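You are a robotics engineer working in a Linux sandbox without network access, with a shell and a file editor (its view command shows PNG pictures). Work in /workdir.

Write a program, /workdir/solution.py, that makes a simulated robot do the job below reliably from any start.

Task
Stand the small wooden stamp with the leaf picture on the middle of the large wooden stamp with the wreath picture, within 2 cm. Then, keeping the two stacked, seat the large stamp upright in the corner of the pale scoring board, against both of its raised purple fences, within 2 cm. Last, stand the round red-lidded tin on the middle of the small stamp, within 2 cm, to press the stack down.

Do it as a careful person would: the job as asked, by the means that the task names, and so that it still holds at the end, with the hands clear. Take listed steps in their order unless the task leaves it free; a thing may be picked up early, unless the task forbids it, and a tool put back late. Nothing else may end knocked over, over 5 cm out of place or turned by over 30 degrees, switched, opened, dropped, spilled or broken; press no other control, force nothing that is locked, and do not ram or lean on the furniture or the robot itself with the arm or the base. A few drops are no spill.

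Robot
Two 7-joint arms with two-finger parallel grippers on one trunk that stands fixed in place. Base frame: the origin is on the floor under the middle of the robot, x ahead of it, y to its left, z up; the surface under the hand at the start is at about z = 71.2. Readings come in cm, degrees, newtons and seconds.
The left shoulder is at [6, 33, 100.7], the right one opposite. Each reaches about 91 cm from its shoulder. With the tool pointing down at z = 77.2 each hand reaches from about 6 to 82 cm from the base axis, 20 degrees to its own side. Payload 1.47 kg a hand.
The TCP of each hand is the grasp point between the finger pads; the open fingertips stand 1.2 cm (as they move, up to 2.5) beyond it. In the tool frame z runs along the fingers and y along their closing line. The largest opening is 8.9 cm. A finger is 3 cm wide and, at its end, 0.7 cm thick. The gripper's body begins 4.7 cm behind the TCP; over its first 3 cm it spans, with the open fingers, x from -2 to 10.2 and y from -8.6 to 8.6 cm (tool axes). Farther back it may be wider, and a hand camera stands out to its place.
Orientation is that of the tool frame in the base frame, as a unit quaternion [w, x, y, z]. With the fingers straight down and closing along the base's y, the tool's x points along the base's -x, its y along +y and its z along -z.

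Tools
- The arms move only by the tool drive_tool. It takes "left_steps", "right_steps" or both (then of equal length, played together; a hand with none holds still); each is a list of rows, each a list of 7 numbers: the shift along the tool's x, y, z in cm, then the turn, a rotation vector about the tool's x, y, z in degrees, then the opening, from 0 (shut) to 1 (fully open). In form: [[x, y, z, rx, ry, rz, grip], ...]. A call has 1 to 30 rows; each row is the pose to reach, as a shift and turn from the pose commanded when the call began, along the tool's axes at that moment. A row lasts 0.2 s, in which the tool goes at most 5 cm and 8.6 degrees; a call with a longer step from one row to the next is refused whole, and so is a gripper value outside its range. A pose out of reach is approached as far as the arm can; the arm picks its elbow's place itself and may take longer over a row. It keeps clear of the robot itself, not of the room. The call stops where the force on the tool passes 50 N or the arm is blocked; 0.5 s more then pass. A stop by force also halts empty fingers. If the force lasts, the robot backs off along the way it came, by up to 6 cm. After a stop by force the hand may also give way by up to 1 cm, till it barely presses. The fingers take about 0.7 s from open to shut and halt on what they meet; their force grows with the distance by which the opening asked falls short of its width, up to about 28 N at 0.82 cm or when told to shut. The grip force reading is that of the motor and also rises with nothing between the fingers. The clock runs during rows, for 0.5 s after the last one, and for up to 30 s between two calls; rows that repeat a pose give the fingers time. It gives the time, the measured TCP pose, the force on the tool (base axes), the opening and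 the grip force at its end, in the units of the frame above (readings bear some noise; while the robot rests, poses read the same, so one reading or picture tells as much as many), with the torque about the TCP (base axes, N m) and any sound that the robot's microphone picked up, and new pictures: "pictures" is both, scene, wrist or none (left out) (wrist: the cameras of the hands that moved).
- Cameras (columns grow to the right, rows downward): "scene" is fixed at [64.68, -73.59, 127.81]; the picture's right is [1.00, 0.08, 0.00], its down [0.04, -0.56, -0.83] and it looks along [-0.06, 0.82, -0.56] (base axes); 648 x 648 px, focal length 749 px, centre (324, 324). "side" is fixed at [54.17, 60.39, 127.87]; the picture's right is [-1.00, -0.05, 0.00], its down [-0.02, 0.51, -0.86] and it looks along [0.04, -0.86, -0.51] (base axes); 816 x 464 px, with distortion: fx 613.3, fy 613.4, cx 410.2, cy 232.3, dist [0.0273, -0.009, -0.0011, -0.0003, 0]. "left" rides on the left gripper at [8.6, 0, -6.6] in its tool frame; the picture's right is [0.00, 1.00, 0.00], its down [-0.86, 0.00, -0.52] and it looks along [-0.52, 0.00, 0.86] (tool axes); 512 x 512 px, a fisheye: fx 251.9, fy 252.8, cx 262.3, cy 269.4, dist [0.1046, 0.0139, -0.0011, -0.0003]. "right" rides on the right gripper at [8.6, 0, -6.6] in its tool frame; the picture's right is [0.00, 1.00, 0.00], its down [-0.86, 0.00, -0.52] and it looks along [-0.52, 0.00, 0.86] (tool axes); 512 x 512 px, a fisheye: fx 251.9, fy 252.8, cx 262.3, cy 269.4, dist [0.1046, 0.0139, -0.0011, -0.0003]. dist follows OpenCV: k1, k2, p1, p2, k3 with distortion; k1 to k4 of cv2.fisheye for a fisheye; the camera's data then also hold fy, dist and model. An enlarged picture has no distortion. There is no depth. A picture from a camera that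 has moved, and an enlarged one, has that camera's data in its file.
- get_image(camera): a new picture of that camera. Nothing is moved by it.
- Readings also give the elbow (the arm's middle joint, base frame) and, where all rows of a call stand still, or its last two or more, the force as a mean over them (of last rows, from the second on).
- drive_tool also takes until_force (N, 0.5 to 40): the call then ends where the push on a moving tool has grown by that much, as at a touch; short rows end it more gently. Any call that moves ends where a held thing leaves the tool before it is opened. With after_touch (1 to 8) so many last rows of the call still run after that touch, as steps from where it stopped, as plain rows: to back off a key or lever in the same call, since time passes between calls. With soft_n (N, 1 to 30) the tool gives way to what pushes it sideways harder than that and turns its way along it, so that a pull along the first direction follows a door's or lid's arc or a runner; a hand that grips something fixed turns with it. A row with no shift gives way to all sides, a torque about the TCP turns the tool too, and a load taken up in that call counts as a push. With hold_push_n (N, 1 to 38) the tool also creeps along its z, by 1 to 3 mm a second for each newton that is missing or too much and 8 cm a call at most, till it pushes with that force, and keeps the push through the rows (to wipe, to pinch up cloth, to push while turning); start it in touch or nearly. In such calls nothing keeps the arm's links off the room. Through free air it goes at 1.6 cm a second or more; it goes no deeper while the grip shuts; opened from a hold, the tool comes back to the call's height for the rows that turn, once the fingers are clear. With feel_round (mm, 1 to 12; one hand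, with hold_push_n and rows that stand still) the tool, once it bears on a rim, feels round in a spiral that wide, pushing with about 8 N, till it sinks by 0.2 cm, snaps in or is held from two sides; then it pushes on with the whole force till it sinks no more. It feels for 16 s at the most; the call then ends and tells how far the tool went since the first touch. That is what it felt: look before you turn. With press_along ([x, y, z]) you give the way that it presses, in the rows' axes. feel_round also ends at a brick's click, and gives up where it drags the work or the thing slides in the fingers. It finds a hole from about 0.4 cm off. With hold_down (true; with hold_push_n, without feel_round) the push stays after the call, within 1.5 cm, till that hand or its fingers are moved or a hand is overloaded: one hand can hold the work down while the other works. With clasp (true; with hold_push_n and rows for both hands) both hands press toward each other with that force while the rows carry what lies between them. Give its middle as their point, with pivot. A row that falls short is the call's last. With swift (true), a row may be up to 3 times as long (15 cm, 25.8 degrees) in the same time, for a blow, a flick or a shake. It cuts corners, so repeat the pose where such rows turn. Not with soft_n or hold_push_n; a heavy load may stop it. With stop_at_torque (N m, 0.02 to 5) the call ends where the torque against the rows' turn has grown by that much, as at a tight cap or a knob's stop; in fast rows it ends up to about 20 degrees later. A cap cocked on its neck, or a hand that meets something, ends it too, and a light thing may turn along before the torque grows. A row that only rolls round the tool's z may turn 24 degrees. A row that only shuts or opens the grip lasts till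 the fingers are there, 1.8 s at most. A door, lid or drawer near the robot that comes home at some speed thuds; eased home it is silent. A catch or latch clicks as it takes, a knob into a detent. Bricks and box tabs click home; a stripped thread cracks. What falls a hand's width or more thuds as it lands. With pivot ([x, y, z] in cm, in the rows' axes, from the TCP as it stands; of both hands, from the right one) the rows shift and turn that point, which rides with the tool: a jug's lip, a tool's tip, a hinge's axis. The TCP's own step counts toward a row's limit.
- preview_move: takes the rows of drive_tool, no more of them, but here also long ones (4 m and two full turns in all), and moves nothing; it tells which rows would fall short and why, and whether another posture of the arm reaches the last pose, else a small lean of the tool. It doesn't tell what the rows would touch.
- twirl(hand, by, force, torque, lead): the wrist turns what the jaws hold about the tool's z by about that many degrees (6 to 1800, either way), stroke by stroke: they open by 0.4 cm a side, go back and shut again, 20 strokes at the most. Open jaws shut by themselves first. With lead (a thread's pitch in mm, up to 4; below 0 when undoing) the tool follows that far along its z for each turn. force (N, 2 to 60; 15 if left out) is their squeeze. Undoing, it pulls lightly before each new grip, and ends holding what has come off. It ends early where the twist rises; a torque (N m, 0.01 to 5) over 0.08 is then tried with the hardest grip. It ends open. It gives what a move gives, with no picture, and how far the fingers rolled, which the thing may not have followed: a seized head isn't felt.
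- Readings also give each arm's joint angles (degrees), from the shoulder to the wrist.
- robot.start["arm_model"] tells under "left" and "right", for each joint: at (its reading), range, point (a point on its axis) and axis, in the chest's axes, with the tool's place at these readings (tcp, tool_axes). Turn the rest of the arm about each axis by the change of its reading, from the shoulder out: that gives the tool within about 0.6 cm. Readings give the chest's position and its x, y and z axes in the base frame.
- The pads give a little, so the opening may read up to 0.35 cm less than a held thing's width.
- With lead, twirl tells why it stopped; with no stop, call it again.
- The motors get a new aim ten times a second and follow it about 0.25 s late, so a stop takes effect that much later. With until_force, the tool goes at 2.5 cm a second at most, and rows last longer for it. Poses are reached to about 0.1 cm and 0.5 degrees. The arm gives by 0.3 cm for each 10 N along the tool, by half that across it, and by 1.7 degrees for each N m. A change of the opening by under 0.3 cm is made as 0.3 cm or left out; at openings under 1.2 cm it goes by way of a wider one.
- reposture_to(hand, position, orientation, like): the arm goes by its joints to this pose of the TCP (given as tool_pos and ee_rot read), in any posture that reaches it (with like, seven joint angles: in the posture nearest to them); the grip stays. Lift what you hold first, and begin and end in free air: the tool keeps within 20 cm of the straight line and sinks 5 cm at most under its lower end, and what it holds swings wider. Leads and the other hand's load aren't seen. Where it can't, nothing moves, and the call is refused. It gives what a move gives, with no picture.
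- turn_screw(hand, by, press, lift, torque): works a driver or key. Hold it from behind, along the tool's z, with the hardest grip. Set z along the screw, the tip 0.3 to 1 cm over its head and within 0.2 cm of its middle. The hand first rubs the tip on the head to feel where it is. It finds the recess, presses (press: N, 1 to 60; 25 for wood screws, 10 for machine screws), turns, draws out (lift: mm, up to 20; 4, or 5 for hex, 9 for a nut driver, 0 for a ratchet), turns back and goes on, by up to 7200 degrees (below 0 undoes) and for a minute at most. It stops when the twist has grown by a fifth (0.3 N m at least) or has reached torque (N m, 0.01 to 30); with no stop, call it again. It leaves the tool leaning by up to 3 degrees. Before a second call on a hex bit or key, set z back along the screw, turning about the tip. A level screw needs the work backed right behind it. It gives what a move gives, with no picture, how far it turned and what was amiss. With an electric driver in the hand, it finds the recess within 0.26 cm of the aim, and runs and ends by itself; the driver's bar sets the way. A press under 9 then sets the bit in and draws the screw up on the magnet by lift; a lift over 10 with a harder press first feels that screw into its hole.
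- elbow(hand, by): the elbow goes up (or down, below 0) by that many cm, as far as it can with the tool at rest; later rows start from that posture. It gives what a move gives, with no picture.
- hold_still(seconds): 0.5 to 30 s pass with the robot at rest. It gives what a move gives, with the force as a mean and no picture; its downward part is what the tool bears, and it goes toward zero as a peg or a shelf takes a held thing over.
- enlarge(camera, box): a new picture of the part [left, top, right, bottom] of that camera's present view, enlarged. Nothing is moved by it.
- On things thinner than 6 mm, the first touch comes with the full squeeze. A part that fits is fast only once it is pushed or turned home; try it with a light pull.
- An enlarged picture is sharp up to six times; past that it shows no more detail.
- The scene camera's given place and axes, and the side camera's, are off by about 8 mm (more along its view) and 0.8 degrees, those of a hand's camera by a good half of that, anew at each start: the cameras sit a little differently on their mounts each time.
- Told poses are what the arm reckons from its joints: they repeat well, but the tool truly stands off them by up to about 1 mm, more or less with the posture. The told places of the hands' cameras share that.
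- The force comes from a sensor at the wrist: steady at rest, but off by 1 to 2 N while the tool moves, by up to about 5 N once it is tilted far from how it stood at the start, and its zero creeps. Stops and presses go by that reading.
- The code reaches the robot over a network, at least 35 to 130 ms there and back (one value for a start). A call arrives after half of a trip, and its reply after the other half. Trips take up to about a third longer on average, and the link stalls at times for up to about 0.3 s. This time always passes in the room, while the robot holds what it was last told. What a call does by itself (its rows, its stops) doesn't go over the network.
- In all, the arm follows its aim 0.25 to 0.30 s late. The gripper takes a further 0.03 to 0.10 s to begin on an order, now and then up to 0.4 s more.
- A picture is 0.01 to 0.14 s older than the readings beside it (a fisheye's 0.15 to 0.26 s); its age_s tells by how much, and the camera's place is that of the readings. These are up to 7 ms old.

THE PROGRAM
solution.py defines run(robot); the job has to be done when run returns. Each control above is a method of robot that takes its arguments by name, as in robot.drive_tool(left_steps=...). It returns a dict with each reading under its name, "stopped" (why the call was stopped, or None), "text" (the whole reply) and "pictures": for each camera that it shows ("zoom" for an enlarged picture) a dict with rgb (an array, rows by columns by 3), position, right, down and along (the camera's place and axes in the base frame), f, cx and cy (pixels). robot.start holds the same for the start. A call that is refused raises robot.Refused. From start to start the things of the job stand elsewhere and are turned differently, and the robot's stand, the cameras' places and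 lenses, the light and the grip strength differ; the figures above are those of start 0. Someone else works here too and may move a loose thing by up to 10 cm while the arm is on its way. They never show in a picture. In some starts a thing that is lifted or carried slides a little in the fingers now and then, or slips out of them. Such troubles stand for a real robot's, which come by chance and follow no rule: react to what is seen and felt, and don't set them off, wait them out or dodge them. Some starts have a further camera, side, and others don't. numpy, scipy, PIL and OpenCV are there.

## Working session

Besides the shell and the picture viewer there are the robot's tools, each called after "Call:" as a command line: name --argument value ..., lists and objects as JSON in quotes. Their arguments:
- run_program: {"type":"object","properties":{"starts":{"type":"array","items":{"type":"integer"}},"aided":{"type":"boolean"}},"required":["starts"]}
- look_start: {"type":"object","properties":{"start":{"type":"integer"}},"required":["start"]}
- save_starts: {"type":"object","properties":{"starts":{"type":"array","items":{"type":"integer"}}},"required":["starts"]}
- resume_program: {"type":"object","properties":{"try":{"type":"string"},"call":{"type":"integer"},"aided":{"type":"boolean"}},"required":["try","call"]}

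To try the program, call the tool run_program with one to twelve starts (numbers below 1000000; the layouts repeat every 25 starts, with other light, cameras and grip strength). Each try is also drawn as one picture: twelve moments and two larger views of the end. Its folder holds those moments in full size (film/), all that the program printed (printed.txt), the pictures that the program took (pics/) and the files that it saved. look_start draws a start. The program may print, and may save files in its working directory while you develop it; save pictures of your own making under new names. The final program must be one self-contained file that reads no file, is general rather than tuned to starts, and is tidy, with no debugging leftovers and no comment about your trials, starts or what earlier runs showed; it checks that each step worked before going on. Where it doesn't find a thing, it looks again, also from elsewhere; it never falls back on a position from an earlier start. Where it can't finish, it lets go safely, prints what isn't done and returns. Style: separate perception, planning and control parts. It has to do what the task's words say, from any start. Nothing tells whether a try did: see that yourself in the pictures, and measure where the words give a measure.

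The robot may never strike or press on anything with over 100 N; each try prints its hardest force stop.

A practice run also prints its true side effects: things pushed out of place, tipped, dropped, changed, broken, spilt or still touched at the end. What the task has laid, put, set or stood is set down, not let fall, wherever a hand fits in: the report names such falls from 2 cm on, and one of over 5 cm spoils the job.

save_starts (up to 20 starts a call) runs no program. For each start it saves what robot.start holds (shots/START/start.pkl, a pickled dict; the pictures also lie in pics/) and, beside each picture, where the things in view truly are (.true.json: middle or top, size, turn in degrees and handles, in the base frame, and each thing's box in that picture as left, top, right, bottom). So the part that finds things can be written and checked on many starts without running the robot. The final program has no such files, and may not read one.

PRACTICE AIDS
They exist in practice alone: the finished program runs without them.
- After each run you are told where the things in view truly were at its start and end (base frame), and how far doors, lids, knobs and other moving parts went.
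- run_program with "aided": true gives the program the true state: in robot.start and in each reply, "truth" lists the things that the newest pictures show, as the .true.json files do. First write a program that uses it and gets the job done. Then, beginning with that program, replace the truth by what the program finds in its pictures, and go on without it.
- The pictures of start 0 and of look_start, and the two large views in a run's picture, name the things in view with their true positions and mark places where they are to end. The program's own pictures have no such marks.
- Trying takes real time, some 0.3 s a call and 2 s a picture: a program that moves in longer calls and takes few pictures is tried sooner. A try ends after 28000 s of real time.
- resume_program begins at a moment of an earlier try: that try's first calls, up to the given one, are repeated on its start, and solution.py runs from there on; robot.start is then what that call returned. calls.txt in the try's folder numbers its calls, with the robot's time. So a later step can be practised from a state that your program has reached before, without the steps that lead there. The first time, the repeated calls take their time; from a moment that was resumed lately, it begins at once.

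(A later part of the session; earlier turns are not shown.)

View /workdir/dev/m.png

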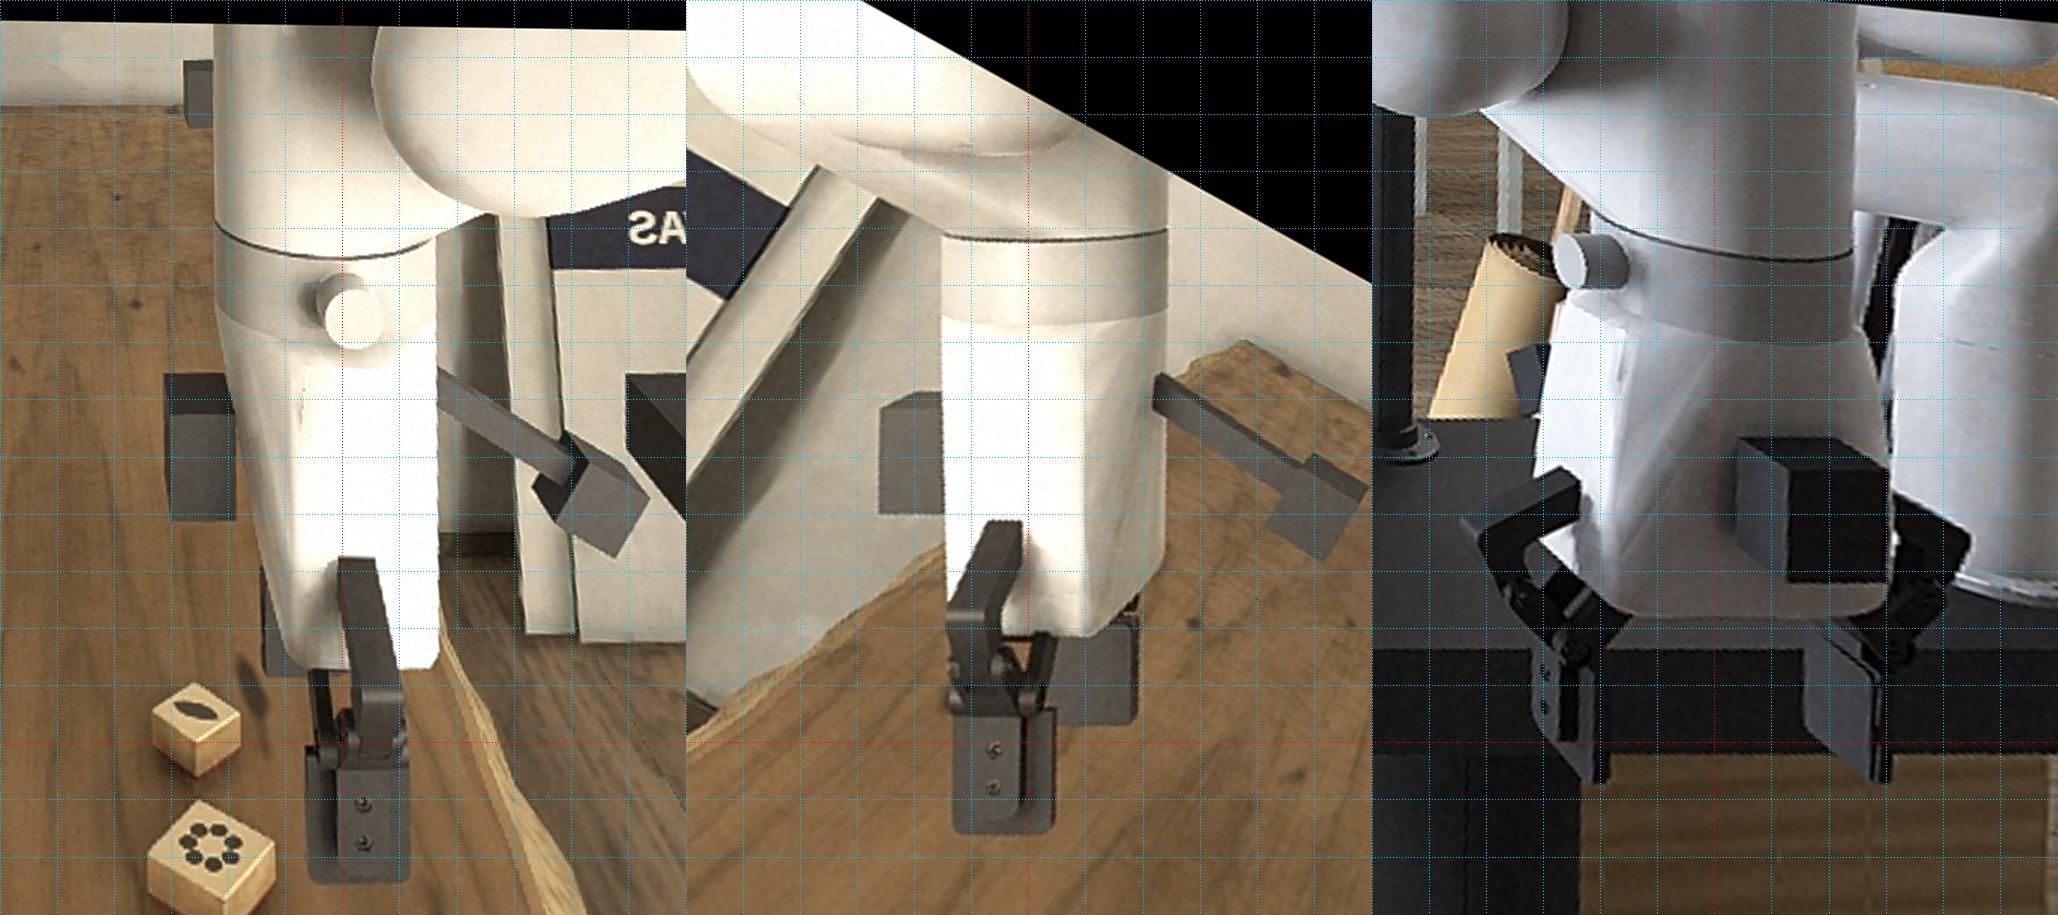

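View /workdir/dev/m2.png

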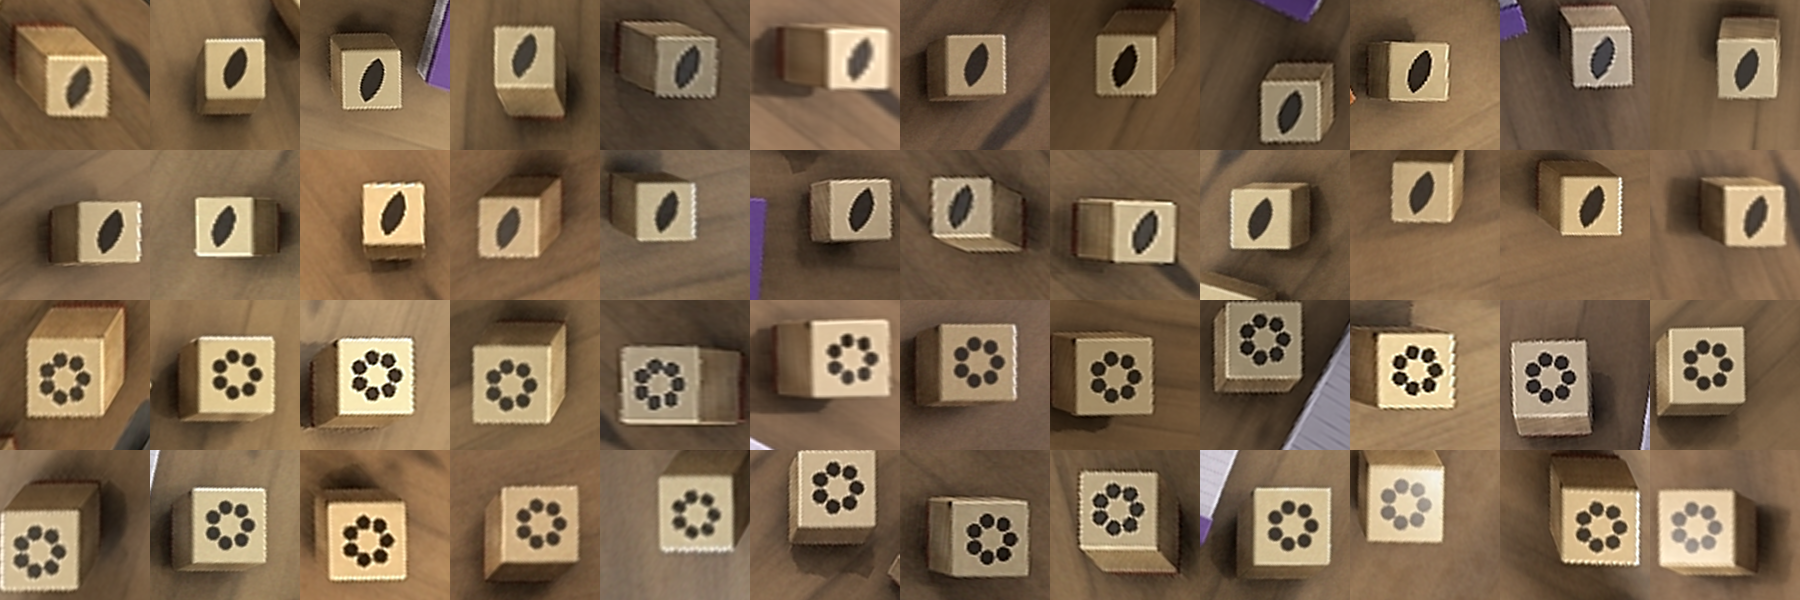

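```bash
cd /workdir; cat > solution.py <<'EOF'
import numpy as np, pickle
from scipy.spatial.transform import Rotation as Ro, Slerp

TABLE=71.2
SIZE={'leaf':(3.6,2.4),'wreath':(4.6,2.4),'tin':(6.2,3.7)}
NAMES={'leaf stamp':'leaf','wreath stamp':'wreath','sealed brads tin':'tin','scoring board face':'board'}
UP=np.array([0,0,1.])
def rot(q): return Ro.from_quat([q[1],q[2],q[3],q[0]]).as_matrix()
def ori(h,t):
    h,t=np.radians([h,t])
    z=np.array([np.sin(t)*np.cos(h),np.sin(t)*np.sin(h),-np.cos(t)]);x=np.array([np.cos(t)*np.cos(h),np.cos(t)*np.sin(h),np.sin(t)])
    return np.c_[x,np.cross(z,x),z]
def tip(w): return 1.2+np.sqrt(5.5**2-(3.55-(8.87-w)/2)**2)-4.2
def tcp_for(kind,foot,h,t):
    w,H=SIZE[kind]; low={'leaf':.6,'wreath':.85,'tin':1.2}[kind]
    X,Z=np.meshgrid(np.linspace(-1.5,1.5,16),tip(w)-np.linspace(0,3.6,19))
    s,c=np.sin(np.radians(t)),np.cos(np.radians(t))
    a,u=X*c+Z*s,X*s-Z*c
    dz=low-u.min(); m=u+dz<H
    d=np.array([np.cos(np.radians(h)),np.sin(np.radians(h)),0])
    return np.array(foot)-d*a[m].mean()+UP*dz
def slack(p,R):
    c=p-24.7*R[:,2]-np.array([6,-33,100.7]); ax=c@R[:,2]
    return 64.55-np.hypot(ax,np.sqrt(c@c-ax*ax)-7.6)
def wrap(a,m=360): return (a+m/2)%m-m/2

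def run(robot):
    S={'r':robot.start}; log=[('start',robot.start)]; T={}
    def note(r,tag):
        S['r']=r
        if r['pictures']:
            log.append((tag,r))
            for t in r['truth']:
                if t['name'] in NAMES:
                    k=NAMES[t['name']]
                    new=(np.array(t['top'] if k=='board' else [*t['centre'][:2],t['foot_top_z'][0]]),t['yaw'],t.get('tilt'))
                    if k not in T or np.abs(new[0]-T[k][0]).max()>0 or new[1:]!=T[k][1:]: print('      ',k,new)
                    T[k]=new
        print(f"{tag}: t={r['t']} p={r['right_tool_pos']} F={r['right_force']} o={r['right_opening']} g={r['right_finger_force']} q={r['right_joint angles']} stop={r['stopped']}",{k:v for k,v in r.items() if 'sound' in k or 'hear' in k},flush=True)
        if r['stopped'] or 'short' in r['text']: print('   TEXT',[l for l in r['text'].split('\n') if not l.startswith(('left_','right_','chest'))], list(r))
    def pose(h='right'): return np.array(S['r'][h+'_tool_pos']),rot(S['r'][h+'_ee_rot'])
    def go(tag,p,R=None,w=None,pic='wrist',cm=4,h='right',rest=1,**kw):
        p0,R0=pose(h); R=R0 if R is None else R
        if w is not None: S['g']=min(1,w/8.9)
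        d=R0.T@(np.array(p)-p0); rv=np.degrees(Ro.from_matrix(R0.T@R).as_rotvec())
        n=int(min(28,max(1,np.ceil(np.linalg.norm(d)/cm),np.ceil(np.linalg.norm(rv)/8))))
        rows=[[*(d*i/n),*(rv*i/n),S['g']] for i in range(1,n+1)]; rows+=rows[-1:]*rest
        if pic: kw['pictures']=pic
        note(robot.drive_tool(**{h+'_steps':rows},**kw),tag); return S['r']
    def plan(kind,dst,yaw):
        best=None; foot=T[kind][0]
        for h in ([T[kind][1]+90*k for k in range(4)] if kind!='tin' else range(-30,60,10)):
          for h2 in ([yaw+90*k for k in range(4)] if kind!='tin' else range(-30,60,10)):
            for t in range(20,61,5):
                c=0.02*abs(t-35)
                for f,hh in ((foot,h),(dst,h2)):
                    p=tcp_for(kind,f,hh,t); sl=slack(p,ori(hh,t))
                    c+=max(0,2-sl)*2+(1e3 if sl<0.2 else 0)+(wrap(hh-np.degrees(np.arctan2(f[1]+33,f[0]-6)))/45)**2
                if best is None or c<best[0]: best=(c,wrap(h),wrap(h2),t)
        print('PLAN',kind,best); return best[1:]
    def transfer(kind,goal):
        w=SIZE[kind][0]
        for _ in range(3):
            dst,yaw=goal(); h,h2,t=plan(kind,dst,yaw); f=T[kind][0]
            p=tcp_for(kind,f,h,t)
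            go('over '+kind,p+UP*10,ori(h,t),8.9)
            go('hover '+kind,p+UP*5,ori(h,t))
            if np.abs(T[kind][0]-f).max()<.3: break
        go('down '+kind,p,ori(h,t),min(8.9,w+2.4),cm=1,until_force=6)
        go('shut '+kind,p,ori(h,t),w-1.0,rest=3)
        go('lift '+kind,p+UP*3.3,ori(h,t),cm=1)
        q=tcp_for(kind,dst,h2,t); d=np.array([np.cos(np.radians(h2)),np.sin(np.radians(h2)),0])
        go('near '+kind,np.r_[(q-d*7)[:2],p[2]+3.3],ori(h2,t),cm=2.5)
        dst,yaw=goal(); h2=h2+wrap(yaw-h2,90) if kind!='tin' else h2; q=tcp_for(kind,dst,h2,t)
        go('rise '+kind,q-d*7+UP*1.3,ori(h2,t),cm=2)
        if kind=='wreath': q=q+[-.8,-.8,0]
        go('above '+kind,q+UP*1.0,ori(h2,t),cm=2)
        go('touch '+kind,q-UP*.6,ori(h2,t),cm=.1,until_force=3)
        if kind=='wreath':
            go('ease',pose()[0]+UP*.15,ori(h2,t),pic=None)
            go('fence1',pose()[0]+[1.3,0,0],ori(h2,t),cm=.1,until_force=3)
            go('fence2',pose()[0]+[0,1.3,0],ori(h2,t),cm=.1,until_force=3)
            go('touch2',pose()[0]-UP*.6,ori(h2,t),cm=.1,until_force=3)
        go('open '+kind,pose()[0],None,min(8.9,w+2),rest=3)
        go('clear '+kind,pose()[0]+UP*5-d*1,None,cm=1.5)
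        go('back '+kind,pose()[0]+UP*5-d*6,None,8.9,pic='both')
    try:
        S['g']=1; note(robot.start,'start')
        go('park',[42,42,98],h='left',pic=None)
        go('s1',[58,-12,92],ori(90,0))
        go('s2',[56,-10,95],ori(0,25))
        go('s3',[58,-2,86],ori(20,50))
        transfer('leaf',lambda:(T['wreath'][0]+UP*2.4,T['wreath'][1]))
        transfer('wreath',lambda:(T['board'][0]+[3.1,5.4,0],T['board'][1]))
        go('s4',[58,-14,90],ori(10,40))
        transfer('tin',lambda:(T['leaf'][0]+UP*2.4,0))
    finally:
        pickle.dump(log,open('log.pkl','wb'))
EOF
```

```text
(no output)
```

Call:
run_program --starts '[0]' --aided true

```text
start 0: the program ran to its end; ended at 92 s after 45 calls; force stops 0; side effects: none; picture: runs/004_start0/film.png
truly, at the start (base frame, cm): leaf stamp middle [56.5, 5.8, 72.4], turned 139.0 degrees; wreath stamp middle [56.7, -4.0, 72.4], turned -141.0 degrees; scoring board face top [81.9, -5.0, 72.4], turned -90.0 degrees; sealed brads tin middle [75.5, -25.7, 73.0], turned 128.0 degrees; thick leather planner middle [68.5, -52.5, 75.4], turned -93.0 degrees; thin leather planner middle [67.0, -53.0, 72.5], turned -91.0 degrees; sealed ink pad middle [81.9, 20.0, 72.1], turned -90.0 degrees; scoring board middle [81.9, -5.0, 72.0], turned -90.0 degrees
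truly, at the end (base frame, cm): leaf stamp middle [85.4, 1.1, 76.0], turned 90.0 degrees; wreath stamp middle [85.6, 0.9, 73.6], turned -180.0 degrees; scoring board face top [82.4, -4.6, 72.4], turned -90.0 degrees; sealed brads tin middle [85.4, 1.1, 79.0], turned 139.0 degrees; scoring board middle [82.4, -4.6, 72.0], turned -90.0 degrees; sealed ink pad middle [81.9, 20.0, 72.1], turned -90.0 degrees; jute pouch middle [113.5, -1.1, 102.4], turned -90.0 degrees; felt pen middle [111.2, -17.9, 100.8], turned -88.0 degrees; felt pen middle [111.2, -20.1, 100.8], turned 147.0 degrees; felt pen middle [112.4, -18.5, 100.8], turned 154.0 degrees; felt pen middle [111.2, -22.0, 100.8], turned 142.0 degrees; felt pen middle [113.8, -18.6, 100.8], turned 50.0 degrees; felt pen middle [111.2, -23.6, 101.2], turned -111.0 degrees; jute pouch middle [113.5, -20.8, 102.0], turned -90.0 degrees; felt pen middle [112.5, -22.3, 101.2], turned -12.0 degrees; felt pen middle [112.1, -24.3, 100.8], turned 179.0 degrees
54.9, 102.7, 152.9, 34.1, -112.4] stop=None {}
down tin: t=75.4 p=[75.28, -25.68, 74.75] F=[-1.5, 1.4, 0.8] o=8.6 g=0.1 q=[52.1, 67.3, -52.2, 99.8, 159.4, 35.8, -115.5] stop=None {}
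shut tin: t=76.8 p=[75.27, -25.76, 74.77] F=[-0.7, 1.7, 0.8] o=6.16 g=23.6 q=[52.2, 67.3, -52.2, 99.7, 159.8, 35.3, -115.4] stop=None {}
       tin (array([ 75.5, -25.7,  74.4]), 128.0, 0)
lift tin: t=78.5 p=[75.24, -25.77, 77.94] F=[-1.6, 1.0, -0.5] o=6.16 g=24.1 q=[53.1, 63.0, -53.5, 101.7, 155.2, 34.5, -114.0] stop=None {}
       tin (array([79. , -1.3, 74.6]), 138.0, 0)
near tin: t=81.3 p=[78.76, -1.39, 78.16] F=[-1.5, 1.3, 0.0] o=6.16 g=23.6 q=[53.8, 73.3, -42.3, 65.2, 144.7, 10.2, -101.6] stop=None {}
       tin (array([78.8, -1.3, 78.4]), 138.0, 0)
rise tin: t=82.6 p=[78.57, -1.34, 82.0] F=[-1.7, 1.2, -0.4] o=6.16 g=23.6 q=[53.9, 67.4, -40.2, 68.5, 138.0, 8.9, -99.3] stop=None {}
       tin (array([85.4,  1.1, 78.1]), 138.0, 0)
above tin: t=84.2 p=[85.18, 1.02, 81.71] F=[-1.4, 1.1, -0.1] o=6.16 g=23.6 q=[41.7, 83.4, -36.4, 41.6, 89.3, 5.3, -50.3] stop=None {}
       tin (array([85.4,  1.1, 77.2]), 139.0, 0)
touch tin: t=87.6 p=[85.17, 1.06, 80.75] F=[-1.4, 1.6, 0.7] o=6.16 g=23.7 q=[41.2, 85.1, -36.3, 39.8, 88.7, 4.9, -49.4] stop=stopped in row 14 (right hand): the force on the tool changed by as much as was asked; the commanded pose now lies on the row's line, as far along as the tool got {}
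   TEXT ['t: 87.6', "right joints allow a turn about the tool's z of: [220.0, -240.0]", "stopped in row 14 (right hand): the force on the tool changed by as much as was asked; the commanded pose now lies on the row's line, as far along as the tool got"] ['stopped', 'text', 't', 'left_tool_pos', 'left_ee_rot', 'left_force', 'left_wrist_torque', 'left_opening', 'left_finger_force', 'left_joint angles', 'left_elbow', 'right_tool_pos', 'right_ee_rot', 'right_force', 'right_wrist_torque', 'right_opening', 'right_finger_force', 'right_joint angles', 'right_elbow', "right joints allow a turn about the tool's z of", 'chest position', 'chest axes', 'stopped in row 14 (right hand)', 'truth', 'pictures']
open tin: t=89.2 p=[85.17, 1.07, 80.76] F=[-1.6, 1.3, 0.1] o=8.15 g=0.0 q=[41.2, 85.1, -36.3, 39.8, 88.8, 4.9, -49.4] stop=None {}
clear tin: t=90.9 p=[84.22, 0.66, 85.76] F=[-1.8, 1.5, 0.2] o=8.15 g=0.1 q=[44.4, 74.0, -34.0, 51.7, 90.4, 5.4, -55.5] stop=None {}
back tin: t=92.2 p=[78.58, -1.42, 90.77] F=[-1.5, 1.3, 0.3] o=8.87 g=0.1 q=[50.6, 54.7, -31.2, 73.0, 113.7, 3.7, -86.4] stop=None {}
```

```bash
cd /workdir; grep -v TEXT runs/004_start0/printed.txt | sed 's/stop=stopped in/STOP/; s/: the force on the tool changed.*//; s/stop=None {}//' | head -62
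```

```text
       leaf (array([56.5,  5.8, 71.2]), 139.0, 0)
       wreath (array([56.7, -4. , 71.2]), -141.0, 0)
       board (array([81.9, -5. , 72.4]), -90.0, None)
       tin (array([ 75.5, -25.7,  71.2]), 128.0, 0)
start: t=0.0 p=[54.65, -23.95, 93.06] F=[0.0, 0.0, 0.0] o=8.87 g=0.1 q=[-59.7, 25.8, 78.8, 113.6, -28.4, 64.0, -148.8] 
park: t=2.3 p=[54.64, -23.91, 93.06] F=[-0.3, 0.6, 0.2] o=8.87 g=0.0 q=[-59.7, 25.8, 78.8, 113.6, -28.4, 64.0, -148.8] 
s1: t=5.5 p=[57.99, -12.04, 92.04] F=[0.0, 0.6, 0.1] o=8.87 g=0.0 q=[-19.8, 27.7, 50.0, 98.9, -23.3, 64.2, -52.6] 
s2: t=8.8 p=[56.0, -10.0, 95.0] F=[-0.5, 0.7, 0.0] o=8.87 g=0.0 q=[-11.5, 4.4, 39.2, 123.6, -26.0, 33.2, 46.5] 
s3: t=10.5 p=[57.98, -1.97, 85.96] F=[-1.2, 1.5, 0.0] o=8.87 g=0.0 q=[3.0, 23.4, 26.7, 117.9, -127.6, 15.7, 125.7] 
PLAN leaf (np.float64(0.10698174181995201), 49.0, 39.0, 35)
over leaf: t=12.5 p=[56.1, 5.24, 84.61] F=[-0.9, 0.7, 0.3] o=8.87 g=0.1 q=[-6.1, 35.1, 39.6, 115.0, -58.7, 7.5, 29.3] 
hover leaf: t=13.8 p=[56.02, 5.38, 79.62] F=[-1.2, 1.0, 0.0] o=8.87 g=0.0 q=[4.3, 39.1, 26.5, 112.0, -67.0, 0.7, 38.5] 
down leaf: t=16.6 p=[56.18, 5.34, 74.69] F=[-1.2, 1.2, 0.0] o=5.99 g=0.0 q=[20.2, 44.1, 6.6, 106.8, -74.2, -10.4, 51.4] 
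       leaf (array([56.4,  5.8, 71.2]), 139.0, 0)
shut leaf: t=18.1 p=[56.02, 5.36, 74.68] F=[-1.1, 1.0, 0.2] o=3.6 g=24.9 q=[19.9, 43.9, 7.2, 107.0, -74.2, -9.5, 51.1] 
       leaf (array([56.5,  5.7, 74.4]), 139.0, 0)
lift leaf: t=19.7 p=[56.15, 5.34, 77.93] F=[-1.0, 0.9, -0.2] o=3.6 g=25.2 q=[8.4, 40.7, 21.3, 110.6, -69.2, -2.0, 41.6] 
       leaf (array([51.2, -8.4, 74.4]), 129.0, 0)
near leaf: t=22.0 p=[50.7, -8.8, 77.88] F=[-0.9, 0.8, -0.3] o=3.6 g=25.0 q=[44.4, 28.0, -30.3, 139.5, -52.0, -30.9, 38.0] 
       leaf (array([51.3, -8.4, 74.8]), 129.0, 0)
rise leaf: t=23.1 p=[50.82, -8.73, 78.28] F=[-0.9, 0.8, -0.1] o=3.6 g=25.0 q=[44.1, 26.9, -29.9, 139.3, -53.0, -29.3, 38.6] 
       leaf (array([56.7, -4.1, 74.5]), 129.0, 0)
above leaf: t=24.7 p=[56.23, -4.41, 78.03] F=[-0.7, 0.6, 0.0] o=3.6 g=24.5 q=[29.8, 32.5, -13.5, 121.6, -67.7, -19.2, 53.5] 
       leaf (array([56.6, -4. , 73.6]), 129.0, 0)
touch leaf: t=27.9 p=[56.17, -4.36, 77.09] F=[-0.9, 0.7, 0.3] o=3.6 g=25.2 q=[32.7, 34.2, -16.4, 122.0, -63.7, -21.1, 50.9] STOP row 13 (right hand)
open leaf: t=29.5 p=[56.17, -4.36, 77.09] F=[-0.9, 0.8, -0.3] o=5.6 g=0.2 q=[32.7, 34.2, -16.4, 122.0, -63.7, -21.1, 50.9] 
clear leaf: t=31.3 p=[55.34, -5.02, 82.08] F=[-0.9, 0.9, -0.2] o=5.6 g=0.1 q=[-1.0, 25.8, 19.7, 124.6, -76.7, -5.5, 53.3] 
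back leaf: t=32.6 p=[50.73, -8.77, 87.07] F=[-1.2, 0.9, 0.1] o=8.87 g=0.1 q=[-42.4, 14.5, 60.2, 141.9, -54.8, -2.1, 29.4] 
PLAN wreath (np.float64(2.285655766678781), 39.0, 0.0, 60)
over wreath: t=34.5 p=[56.21, -4.37, 84.53] F=[-1.8, 1.1, 0.2] o=8.87 g=0.0 q=[21.3, 31.9, 0.3, 138.3, -19.8, -50.4, 3.9] 
hover wreath: t=35.7 p=[56.24, -4.41, 79.47] F=[-1.8, 0.9, 0.8] o=8.87 g=0.0 q=[22.4, 42.1, 0.2, 134.7, -16.5, -57.1, 0.8] 
down wreath: t=38.6 p=[56.19, -4.47, 74.56] F=[-1.7, 1.6, 0.4] o=7.0 g=0.1 q=[22.3, 51.9, 0.3, 129.7, -16.3, -61.6, -0.9] 
       leaf (array([56.7, -3.9, 73.6]), 129.0, 0)
       wreath (array([56.8, -3.9, 71.2]), -141.0, 0)
shut wreath: t=40.0 p=[56.25, -4.33, 74.5] F=[-1.5, 1.5, 0.7] o=4.61 g=25.0 q=[22.2, 51.6, 0.4, 129.5, -16.4, -60.8, -0.6] 
       leaf (array([56.6, -4. , 76.9]), 128.0, 0)
       wreath (array([56.7, -4. , 74.5]), -141.0, 0)
lift wreath: t=41.7 p=[56.18, -4.47, 77.77] F=[-1.9, 1.2, -0.4] o=4.61 g=24.8 q=[22.0, 45.2, 0.6, 133.3, -16.3, -58.3, 0.2] 
       leaf (array([78. ,  0.9, 77. ]), 90.0, 0)
       wreath (array([78.1,  0.6, 74.6]), -180.0, 0)
near wreath: t=45.3 p=[77.39, 0.6, 77.9] F=[-1.6, 1.1, -0.2] o=4.61 g=25.3 q=[67.3, 88.4, -58.4, 70.9, 73.6, 0.7, 3.4] 
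       leaf (array([77.9,  0.7, 76.1]), 90.0, 0)
       wreath (array([78. ,  0.4, 73.7]), -180.0, 0)
rise wreath: t=46.5 p=[77.32, 0.41, 77.0] F=[-1.2, 1.0, 0.2] o=4.61 g=25.3 q=[66.8, 89.2, -57.6, 70.3, 73.7, -0.2, 3.4] 
       leaf (array([84.2, -0.2, 75.8]), 90.0, 0)
       wreath (array([84.3, -0.5, 73.4]), 180.0, 0)
above wreath: t=48.2 p=[83.59, -0.43, 76.69] F=[-1.3, 1.2, -0.4] o=4.61 g=25.5 q=[53.7, 98.8, -69.8, 49.8, 63.6, 9.5, 21.5] 
       leaf (array([84.2, -0.1, 74.8]), 90.0, 0)
       wreath (array([84.3, -0.4, 72.4]), 180.0, 0)
touch wreath: t=51.6 p=[83.6, -0.38, 75.71] F=[-0.8, 1.2, 0.9] o=4.61 g=25.1 q=[52.9, 100.3, -70.7, 48.2, 62.7, 9.5, 24.0] STOP row 14 (right hand)
ease: t=53.5 p=[83.57, -0.44, 75.81] F=[-1.5, 0.9, -0.1] o=4.61 g=24.9 q=[52.8, 99.5, -69.0, 48.6, 63.5, 8.6, 21.5] 
       leaf (array([85.4, -0.2, 74.8]), 90.0, 0)
       wreath (array([85.6, -0.5, 72.4]), 180.0, 0)
       board (array([82.3, -5. , 72.4]), -91.0, None)
fence1: t=56.9 p=[84.83, -0.48, 75.73] F=[-1.9, 1.0, -0.2] o=4.61 g=24.8 q=[48.3, 102.0, -74.3, 41.3, 59.4, 12.1, 29.3] 
       leaf (array([85.4,  1. , 74.8]), 90.0, 0)
       wreath (array([85.6,  0.8, 72.4]), 180.0, 0)
       board (array([82.4, -4.7, 72.4]), -90.0, None)
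fence2: t=60.6 p=[84.84, 0.81, 75.76] F=[-1.3, 0.6, 0.1] o=4.61 g=25.0 q=[46.6, 103.1, -77.8, 36.9, 56.5, 14.6, 35.2] 
       leaf (array([85.4,  1.1, 74.8]), 90.0, 0)
       wreath (array([85.6,  0.9, 72.4]), -180.0, 0)
       board (array([82.4, -4.6, 72.4]), -90.0, None)
```

View /workdir/runs/004_start0/film.png

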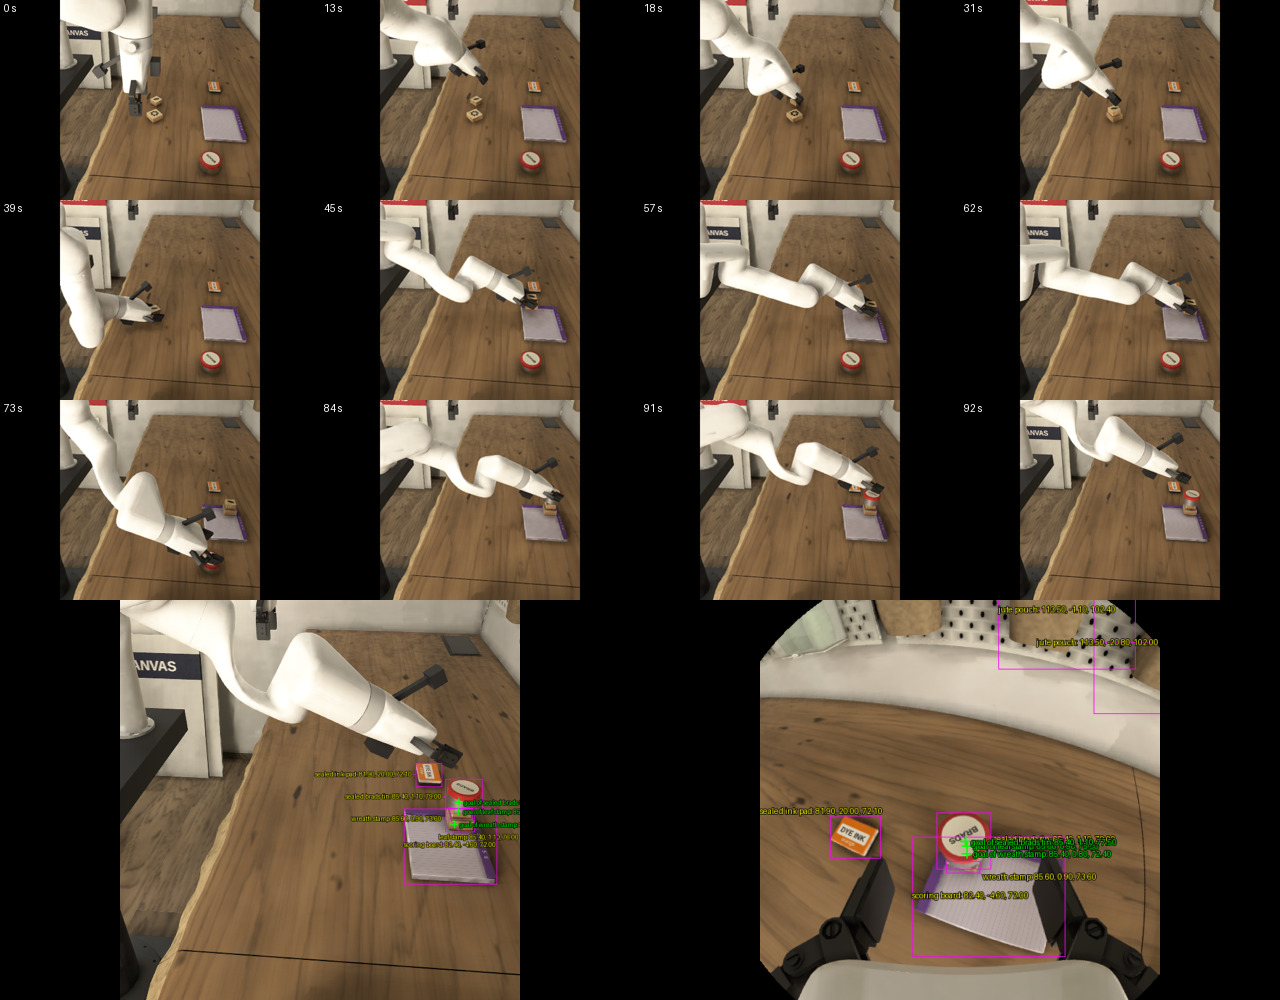

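Call:
run_program --starts '[1,2,3,4,5,6,7,8,9,10,11,12]' --aided true

```text
start 1: the program ran to its end; ended at 91 s after 45 calls; force stops 0; side effects: none; picture: runs/005_start1/film.png
truly, at the start (base frame, cm): leaf stamp middle [68.3, -2.5, 72.4], turned 162.0 degrees; wreath stamp middle [61.3, -5.4, 72.4], turned -166.0 degrees; scoring board face top [81.4, -10.0, 72.4], turned -90.0 degrees; sealed brads tin middle [50.0, -28.9, 73.0], turned -105.0 degrees; sealed ink pad middle [81.4, 15.0, 72.1], turned -90.0 degrees; thick leather planner middle [68.5, -57.5, 75.4], turned -93.0 degrees; scoring board middle [81.4, -10.0, 72.0], turned -90.0 degrees; thin leather planner middle [67.0, -58.0, 72.5], turned -91.0 degrees
truly, at the end (base frame, cm): leaf stamp middle [85.1, -4.6, 76.0], turned 180.0 degrees; wreath stamp middle [85.0, -4.6, 73.6], turned 180.0 degrees; scoring board face top [81.7, -10.0, 72.4], turned -91.0 degrees; sealed brads tin middle [85.0, -4.5, 79.1], turned -96.0 degrees; scoring board middle [81.7, -10.0, 72.0], turned -91.0 degrees; sealed ink pad middle [81.4, 15.0, 72.1], turned -90.0 degrees; jute pouch middle [113.5, -6.1, 102.4], turned -90.0 degrees; jute pouch middle [113.5, -25.8, 102.0], turned -90.0 degrees
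.2, 1.1, 2.9] o=6.16 g=22.7 q=[81.3, -96.8, -109.7, 152.5, -142.7, 60.9, 54.6] stop=None {}
       tin (array([ 49.9, -29. ,  74.3]), -105.0, 1)
lift tin: t=74.7 p=[49.66, -29.07, 78.15] F=[0.2, 0.2, -0.4] o=6.16 g=23.0 q=[80.6, -95.6, -103.5, 154.3, -135.4, 62.8, 53.6] stop=None {}
       tin (array([78.6, -7. , 74.6]), -95.0, 0)
near tin: t=78.5 p=[78.27, -7.07, 78.38] F=[0.0, 0.1, -0.3] o=6.16 g=22.5 q=[153.3, -99.1, -90.4, 79.4, -124.1, 55.5, 41.5] stop=None {}
       tin (array([78.5, -6.9, 78.4]), -95.0, 0)
rise tin: t=79.8 p=[78.23, -7.01, 82.22] F=[-0.1, 0.1, -0.4] o=6.16 g=22.8 q=[152.9, -95.8, -88.4, 81.0, -121.0, 58.4, 41.0] stop=None {}
       tin (array([85. , -4.5, 78.3]), -95.0, 0)
above tin: t=82.2 p=[84.74, -4.59, 82.05] F=[0.0, 0.1, -0.6] o=6.16 g=22.7 q=[170.8, -96.7, -84.9, 51.6, -116.1, 53.0, 27.7] stop=None {}
       leaf (array([85.1, -4.6, 74.8]), 180.0, 1)
       wreath (array([85. , -4.5, 72.4]), 180.0, 1)
       tin (array([85.1, -4.5, 77.2]), -95.0, 1)
touch tin: t=85.6 p=[84.76, -4.63, 81.04] F=[0.2, 0.1, 1.1] o=6.16 g=22.5 q=[171.2, -97.4, -85.3, 50.7, -116.3, 52.2, 28.2] stop=stopped in row 14 (right hand): the force on the tool changed by as much as was asked; the commanded pose now lies on the row's line, as far along as the tool got {}
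   TEXT ['t: 85.6', "right joints allow a turn about the tool's z of: [150.0, -200.0]", "stopped in row 14 (right hand): the force on the tool changed by as much as was asked; the commanded pose now lies on the row's line, as far along as the tool got"] ['stopped', 'text', 't', 'left_tool_pos', 'left_ee_rot', 'left_force', 'left_wrist_torque', 'left_opening', 'left_finger_force', 'left_joint angles', 'left_elbow', 'right_tool_pos', 'right_ee_rot', 'right_force', 'right_wrist_torque', 'right_opening', 'right_finger_force', 'right_joint angles', 'right_elbow', "right joints allow a turn about the tool's z of", 'chest position', 'chest axes', 'stopped in row 14 (right hand)', 'truth', 'pictures']
       wreath (array([85. , -4.6, 72.4]), 180.0, 1)
       tin (array([85. , -4.5, 77.2]), -96.0, 1)
open tin: t=88.1 p=[84.75, -4.64, 80.94] F=[0.2, 0.2, 0.3] o=8.15 g=0.1 q=[171.3, -97.5, -85.3, 50.7, -116.3, 52.1, 28.2] stop=None {}
clear tin: t=89.7 p=[83.76, -4.9, 85.93] F=[0.2, -0.1, 0.1] o=8.15 g=0.1 q=[167.2, -93.1, -84.7, 58.0, -114.4, 56.8, 30.4] stop=None {}
back tin: t=91.1 p=[78.12, -6.95, 90.91] F=[0.2, 0.1, 0.0] o=8.87 g=0.1 q=[153.0, -88.0, -84.3, 81.3, -113.0, 63.2, 39.3] stop=None {}

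start 2: the program ran to its end; ended at 88 s after 45 calls; force stops 0; side effects: none; picture: runs/005_start2/film.png
truly, at the start (base frame, cm): leaf stamp middle [71.6, 8.2, 72.4], turned -73.0 degrees; wreath stamp middle [58.1, -3.9, 72.4], turned -160.0 degrees; scoring board face top [78.9, -5.0, 72.4], turned -90.0 degrees; sealed brads tin middle [60.7, -27.7, 73.0], turned -139.0 degrees
truly, at the end (base frame, cm): leaf stamp middle [82.5, 1.0, 76.1], turned -89.0 degrees; wreath stamp middle [82.5, 0.9, 73.7], turned 180.0 degrees; scoring board face top [79.2, -4.8, 72.4], turned -90.0 degrees; sealed brads tin middle [82.6, 1.1, 79.1], turned -129.0 degrees; scoring board middle [79.2, -4.8, 72.0], turned -90.0 degrees; sealed ink pad middle [78.9, 20.0, 72.1], turned -90.0 degrees; jute pouch middle [113.5, -1.1, 102.4], turned -90.0 degrees; middle desk unit top drawer middle [58.4, 45.5, 60.3], slid to 0.0 (shut 0.0, open 31.3); coloured pencil middle [111.0, 17.9, 102.0], turned -146.0 degrees; coloured pencil middle [111.1, 19.9, 102.0], turned -133.0 degrees; coloured pencil middle [112.3, 18.6, 101.7], turned 143.0 degrees; jute pouch middle [113.5, -20.8, 102.0], turned -90.0 degrees; coloured pencil middle [111.0, 21.6, 102.0], turned -141.0 degrees; coloured pencil middle [111.0, 23.7, 102.0], turned -167.0 degrees; jute pouch middle [113.5, 20.8, 102.2], turned -90.0 degrees; coloured pencil middle [111.7, 22.9, 101.9], turned 117.0 degrees
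truly, parts that move: middle desk unit top drawer slides from 0 (shut) to 313 (open) mm: 0 at the start, 0 to 0 on the way, 0 at the end; middle desk unit second drawer slides from 0 (shut) to 313 (open) mm: 0 at the start, 0 to 0 on the way, 0 at the end
 tin: t=70.4 p=[60.31, -27.86, 74.93] F=[0.1, 0.0, 0.1] o=8.61 g=0.1 q=[47.6, 36.9, -38.2, 123.2, 137.7, 19.7, -121.3] stop=None {}
shut tin: t=71.8 p=[60.34, -27.75, 74.94] F=[0.9, 0.3, 1.5] o=6.19 g=25.1 q=[47.0, 36.6, -37.6, 123.0, 136.7, 19.5, -120.3] stop=None {}
       tin (array([ 60.7, -27.7,  74.4]), -139.0, 0)
lift tin: t=73.4 p=[60.4, -27.77, 78.19] F=[0.2, -0.2, -0.7] o=6.19 g=24.8 q=[47.6, 31.1, -37.7, 124.0, 131.8, 15.3, -117.8] stop=None {}
       tin (array([76. , -1.3, 74.4]), -129.0, 0)
near tin: t=76.8 p=[75.62, -1.49, 78.2] F=[0.3, 0.2, -0.7] o=6.19 g=24.8 q=[48.5, 60.4, -27.6, 79.0, 66.0, 10.5, -39.5] stop=None {}
       tin (array([76. , -1.4, 78.5]), -129.0, 0)
rise tin: t=78.2 p=[75.61, -1.52, 82.27] F=[0.4, 0.1, -0.8] o=6.19 g=24.6 q=[51.3, 56.3, -32.1, 81.5, 61.7, 14.3, -34.9] stop=None {}
       tin (array([82.5,  1.1, 78.3]), -129.0, 1)
above tin: t=79.8 p=[82.17, 0.94, 82.04] F=[0.0, 0.2, -0.7] o=6.19 g=24.8 q=[43.7, 72.0, -37.0, 54.2, 53.4, 25.0, -20.0] stop=None {}
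       wreath (array([82.5,  0.9, 72.5]), 180.0, 0)
       tin (array([82.6,  1.1, 77.3]), -129.0, 0)
touch tin: t=83.4 p=[82.21, 0.88, 81.01] F=[0.3, 0.1, 0.7] o=6.19 g=25.3 q=[42.9, 73.1, -36.1, 53.1, 53.4, 24.8, -20.0] stop=stopped in row 15 (right hand): the force on the tool changed by as much as was asked; the commanded pose now lies on the row's line, as far along as the tool got {}
   TEXT ['t: 83.4', "right joints allow a turn about the tool's z of: [200.0, -200.0]", "stopped in row 15 (right hand): the force on the tool changed by as much as was asked; the commanded pose now lies on the row's line, as far along as the tool got"] ['stopped', 'text', 't', 'left_tool_pos', 'left_ee_rot', 'left_force', 'left_wrist_torque', 'left_opening', 'left_finger_force', 'left_joint angles', 'left_elbow', 'right_tool_pos', 'right_ee_rot', 'right_force', 'right_wrist_torque', 'right_opening', 'right_finger_force', 'right_joint angles', 'right_elbow', "right joints allow a turn about the tool's z of", 'chest position', 'chest axes', 'stopped in row 15 (right hand)', 'truth', 'pictures']
open tin: t=85.0 p=[82.21, 0.88, 81.02] F=[0.2, 0.2, 0.2] o=8.16 g=0.0 q=[42.9, 73.1, -36.1, 53.1, 53.4, 24.8, -20.0] stop=None {}
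clear tin: t=86.6 p=[81.3, 0.51, 85.99] F=[0.3, 0.2, 0.0] o=8.19 g=0.0 q=[45.6, 65.2, -37.2, 60.3, 52.0, 26.4, -20.9] stop=None {}
back tin: t=87.8 p=[75.6, -1.52, 90.97] F=[0.1, 0.4, 0.0] o=8.89 g=0.0 q=[54.9, 48.3, -38.6, 83.5, 52.1, 21.5, -26.5] stop=None {}

start 3: the program ran to its end; ended at 88 s after 45 calls; force stops 0; side effects: none; picture: runs/005_start3/film.png
truly, at the start (base frame, cm): leaf stamp middle [65.4, 3.2, 72.4], turned 2.0 degrees; wreath stamp middle [60.7, -5.4, 72.4], turned -116.0 degrees; scoring board face top [75.0, -12.7, 72.4], turned -90.0 degrees; sealed brads tin middle [44.5, -14.8, 73.0], turned -79.0 degrees; scoring board middle [75.0, -12.7, 72.0], turned -90.0 degrees; sealed ink pad middle [75.0, 12.3, 72.1], turned -90.0 degrees
truly, at the end (base frame, cm): leaf stamp middle [78.7, -6.7, 76.1], turned 0.0 degrees; wreath stamp middle [78.6, -6.7, 73.7], turned -180.0 degrees; scoring board face top [75.3, -12.4, 72.4], turned -90.0 degrees; sealed brads tin middle [58.2, -12.9, 73.0], turned -45.0 degrees; scoring board middle [75.3, -12.4, 72.0], turned -90.0 degrees; sealed ink pad middle [75.0, 12.3, 72.1], turned -90.0 degrees; middle desk unit top drawer middle [58.4, 40.5, 60.3], slid to 0.0 (shut 0.0, open 31.3)
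truly, parts that move: middle desk unit top drawer slides from 0 (shut) to 313 (open) mm: 0 at the start, 0 to 0 on the way, 0 at the end
35)
over tin: t=65.9 p=[44.08, -14.98, 84.93] F=[0.0, 0.1, -0.4] o=8.88 g=0.1 q=[97.5, -21.0, -87.2, 150.3, -106.6, 6.8, 78.9] stop=None {}
hover tin: t=67.2 p=[44.32, -14.92, 79.86] F=[0.0, 0.2, 0.0] o=8.88 g=0.1 q=[114.0, -35.7, -103.6, 148.5, -124.0, 20.0, 88.4] stop=None {}
down tin: t=70.0 p=[44.21, -14.99, 74.95] F=[-0.1, 0.3, -0.1] o=8.6 g=0.1 q=[120.8, -47.0, -113.1, 147.1, -136.6, 28.1, 92.2] stop=None {}
shut tin: t=71.4 p=[44.22, -14.97, 74.96] F=[0.0, -0.1, -0.2] o=6.08 g=22.1 q=[121.3, -46.4, -112.9, 147.2, -135.4, 28.7, 92.1] stop=None {}
       tin (array([ 44.5, -14.8,  74.4]), -79.0, 1)
lift tin: t=73.1 p=[44.18, -14.98, 78.16] F=[0.0, 0.2, -0.8] o=6.08 g=22.6 q=[116.6, -39.7, -107.2, 148.2, -129.8, 22.9, 90.7] stop=None {}
       tin (array([ 58.2, -12.9,  71.2]), -45.0, 0)
near tin: t=75.5 p=[64.49, -10.77, 78.22] F=[-0.1, 0.3, -0.2] o=5.2 g=0.0 q=[145.3, -55.8, -122.4, 110.6, -104.0, 28.2, 66.7] stop=stopped in row 9 (right hand): the held thing left the tool; the commanded pose is now the measured one {}
   TEXT ['t: 75.5', "right joints allow a turn about the tool's z of: [130.0, -240.0]", 'stopped in row 9 (right hand): the held thing left the tool; the commanded pose is now the measured one'] ['stopped', 'text', 't', 'left_tool_pos', 'left_ee_rot', 'left_force', 'left_wrist_torque', 'left_opening', 'left_finger_force', 'left_joint angles', 'left_elbow', 'right_tool_pos', 'right_ee_rot', 'right_force', 'right_wrist_torque', 'right_opening', 'right_finger_force', 'right_joint angles', 'right_elbow', "right joints allow a turn about the tool's z of", 'chest position', 'chest axes', 'stopped in row 9 (right hand)',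 'truth', 'pictures']
rise tin: t=77.3 p=[71.76, -9.19, 82.36] F=[0.0, 0.2, -0.3] o=5.2 g=0.0 q=[151.5, -60.7, -119.6, 95.5, -90.8, 34.8, 52.8] stop=None {}
above tin: t=79.2 p=[78.43, -6.91, 81.98] F=[-0.1, 0.4, -0.2] o=5.2 g=0.0 q=[162.1, -70.8, -119.4, 74.8, -85.7, 39.1, 41.0] stop=None {}
touch tin: t=83.2 p=[78.43, -6.73, 80.48] F=[-0.1, 0.4, -0.1] o=5.2 g=0.1 q=[162.9, -72.1, -120.5, 74.1, -87.2, 38.3, 42.5] stop=None {}
open tin: t=84.8 p=[78.43, -6.73, 80.48] F=[0.0, 0.3, -0.1] o=8.2 g=0.1 q=[162.9, -72.1, -120.5, 74.1, -87.2, 38.3, 42.5] stop=None {}
clear tin: t=86.5 p=[77.42, -7.14, 85.42] F=[0.2, 0.3, -0.4] o=8.2 g=0.0 q=[159.9, -65.9, -118.2, 78.8, -82.9, 40.6, 41.6] stop=None {}
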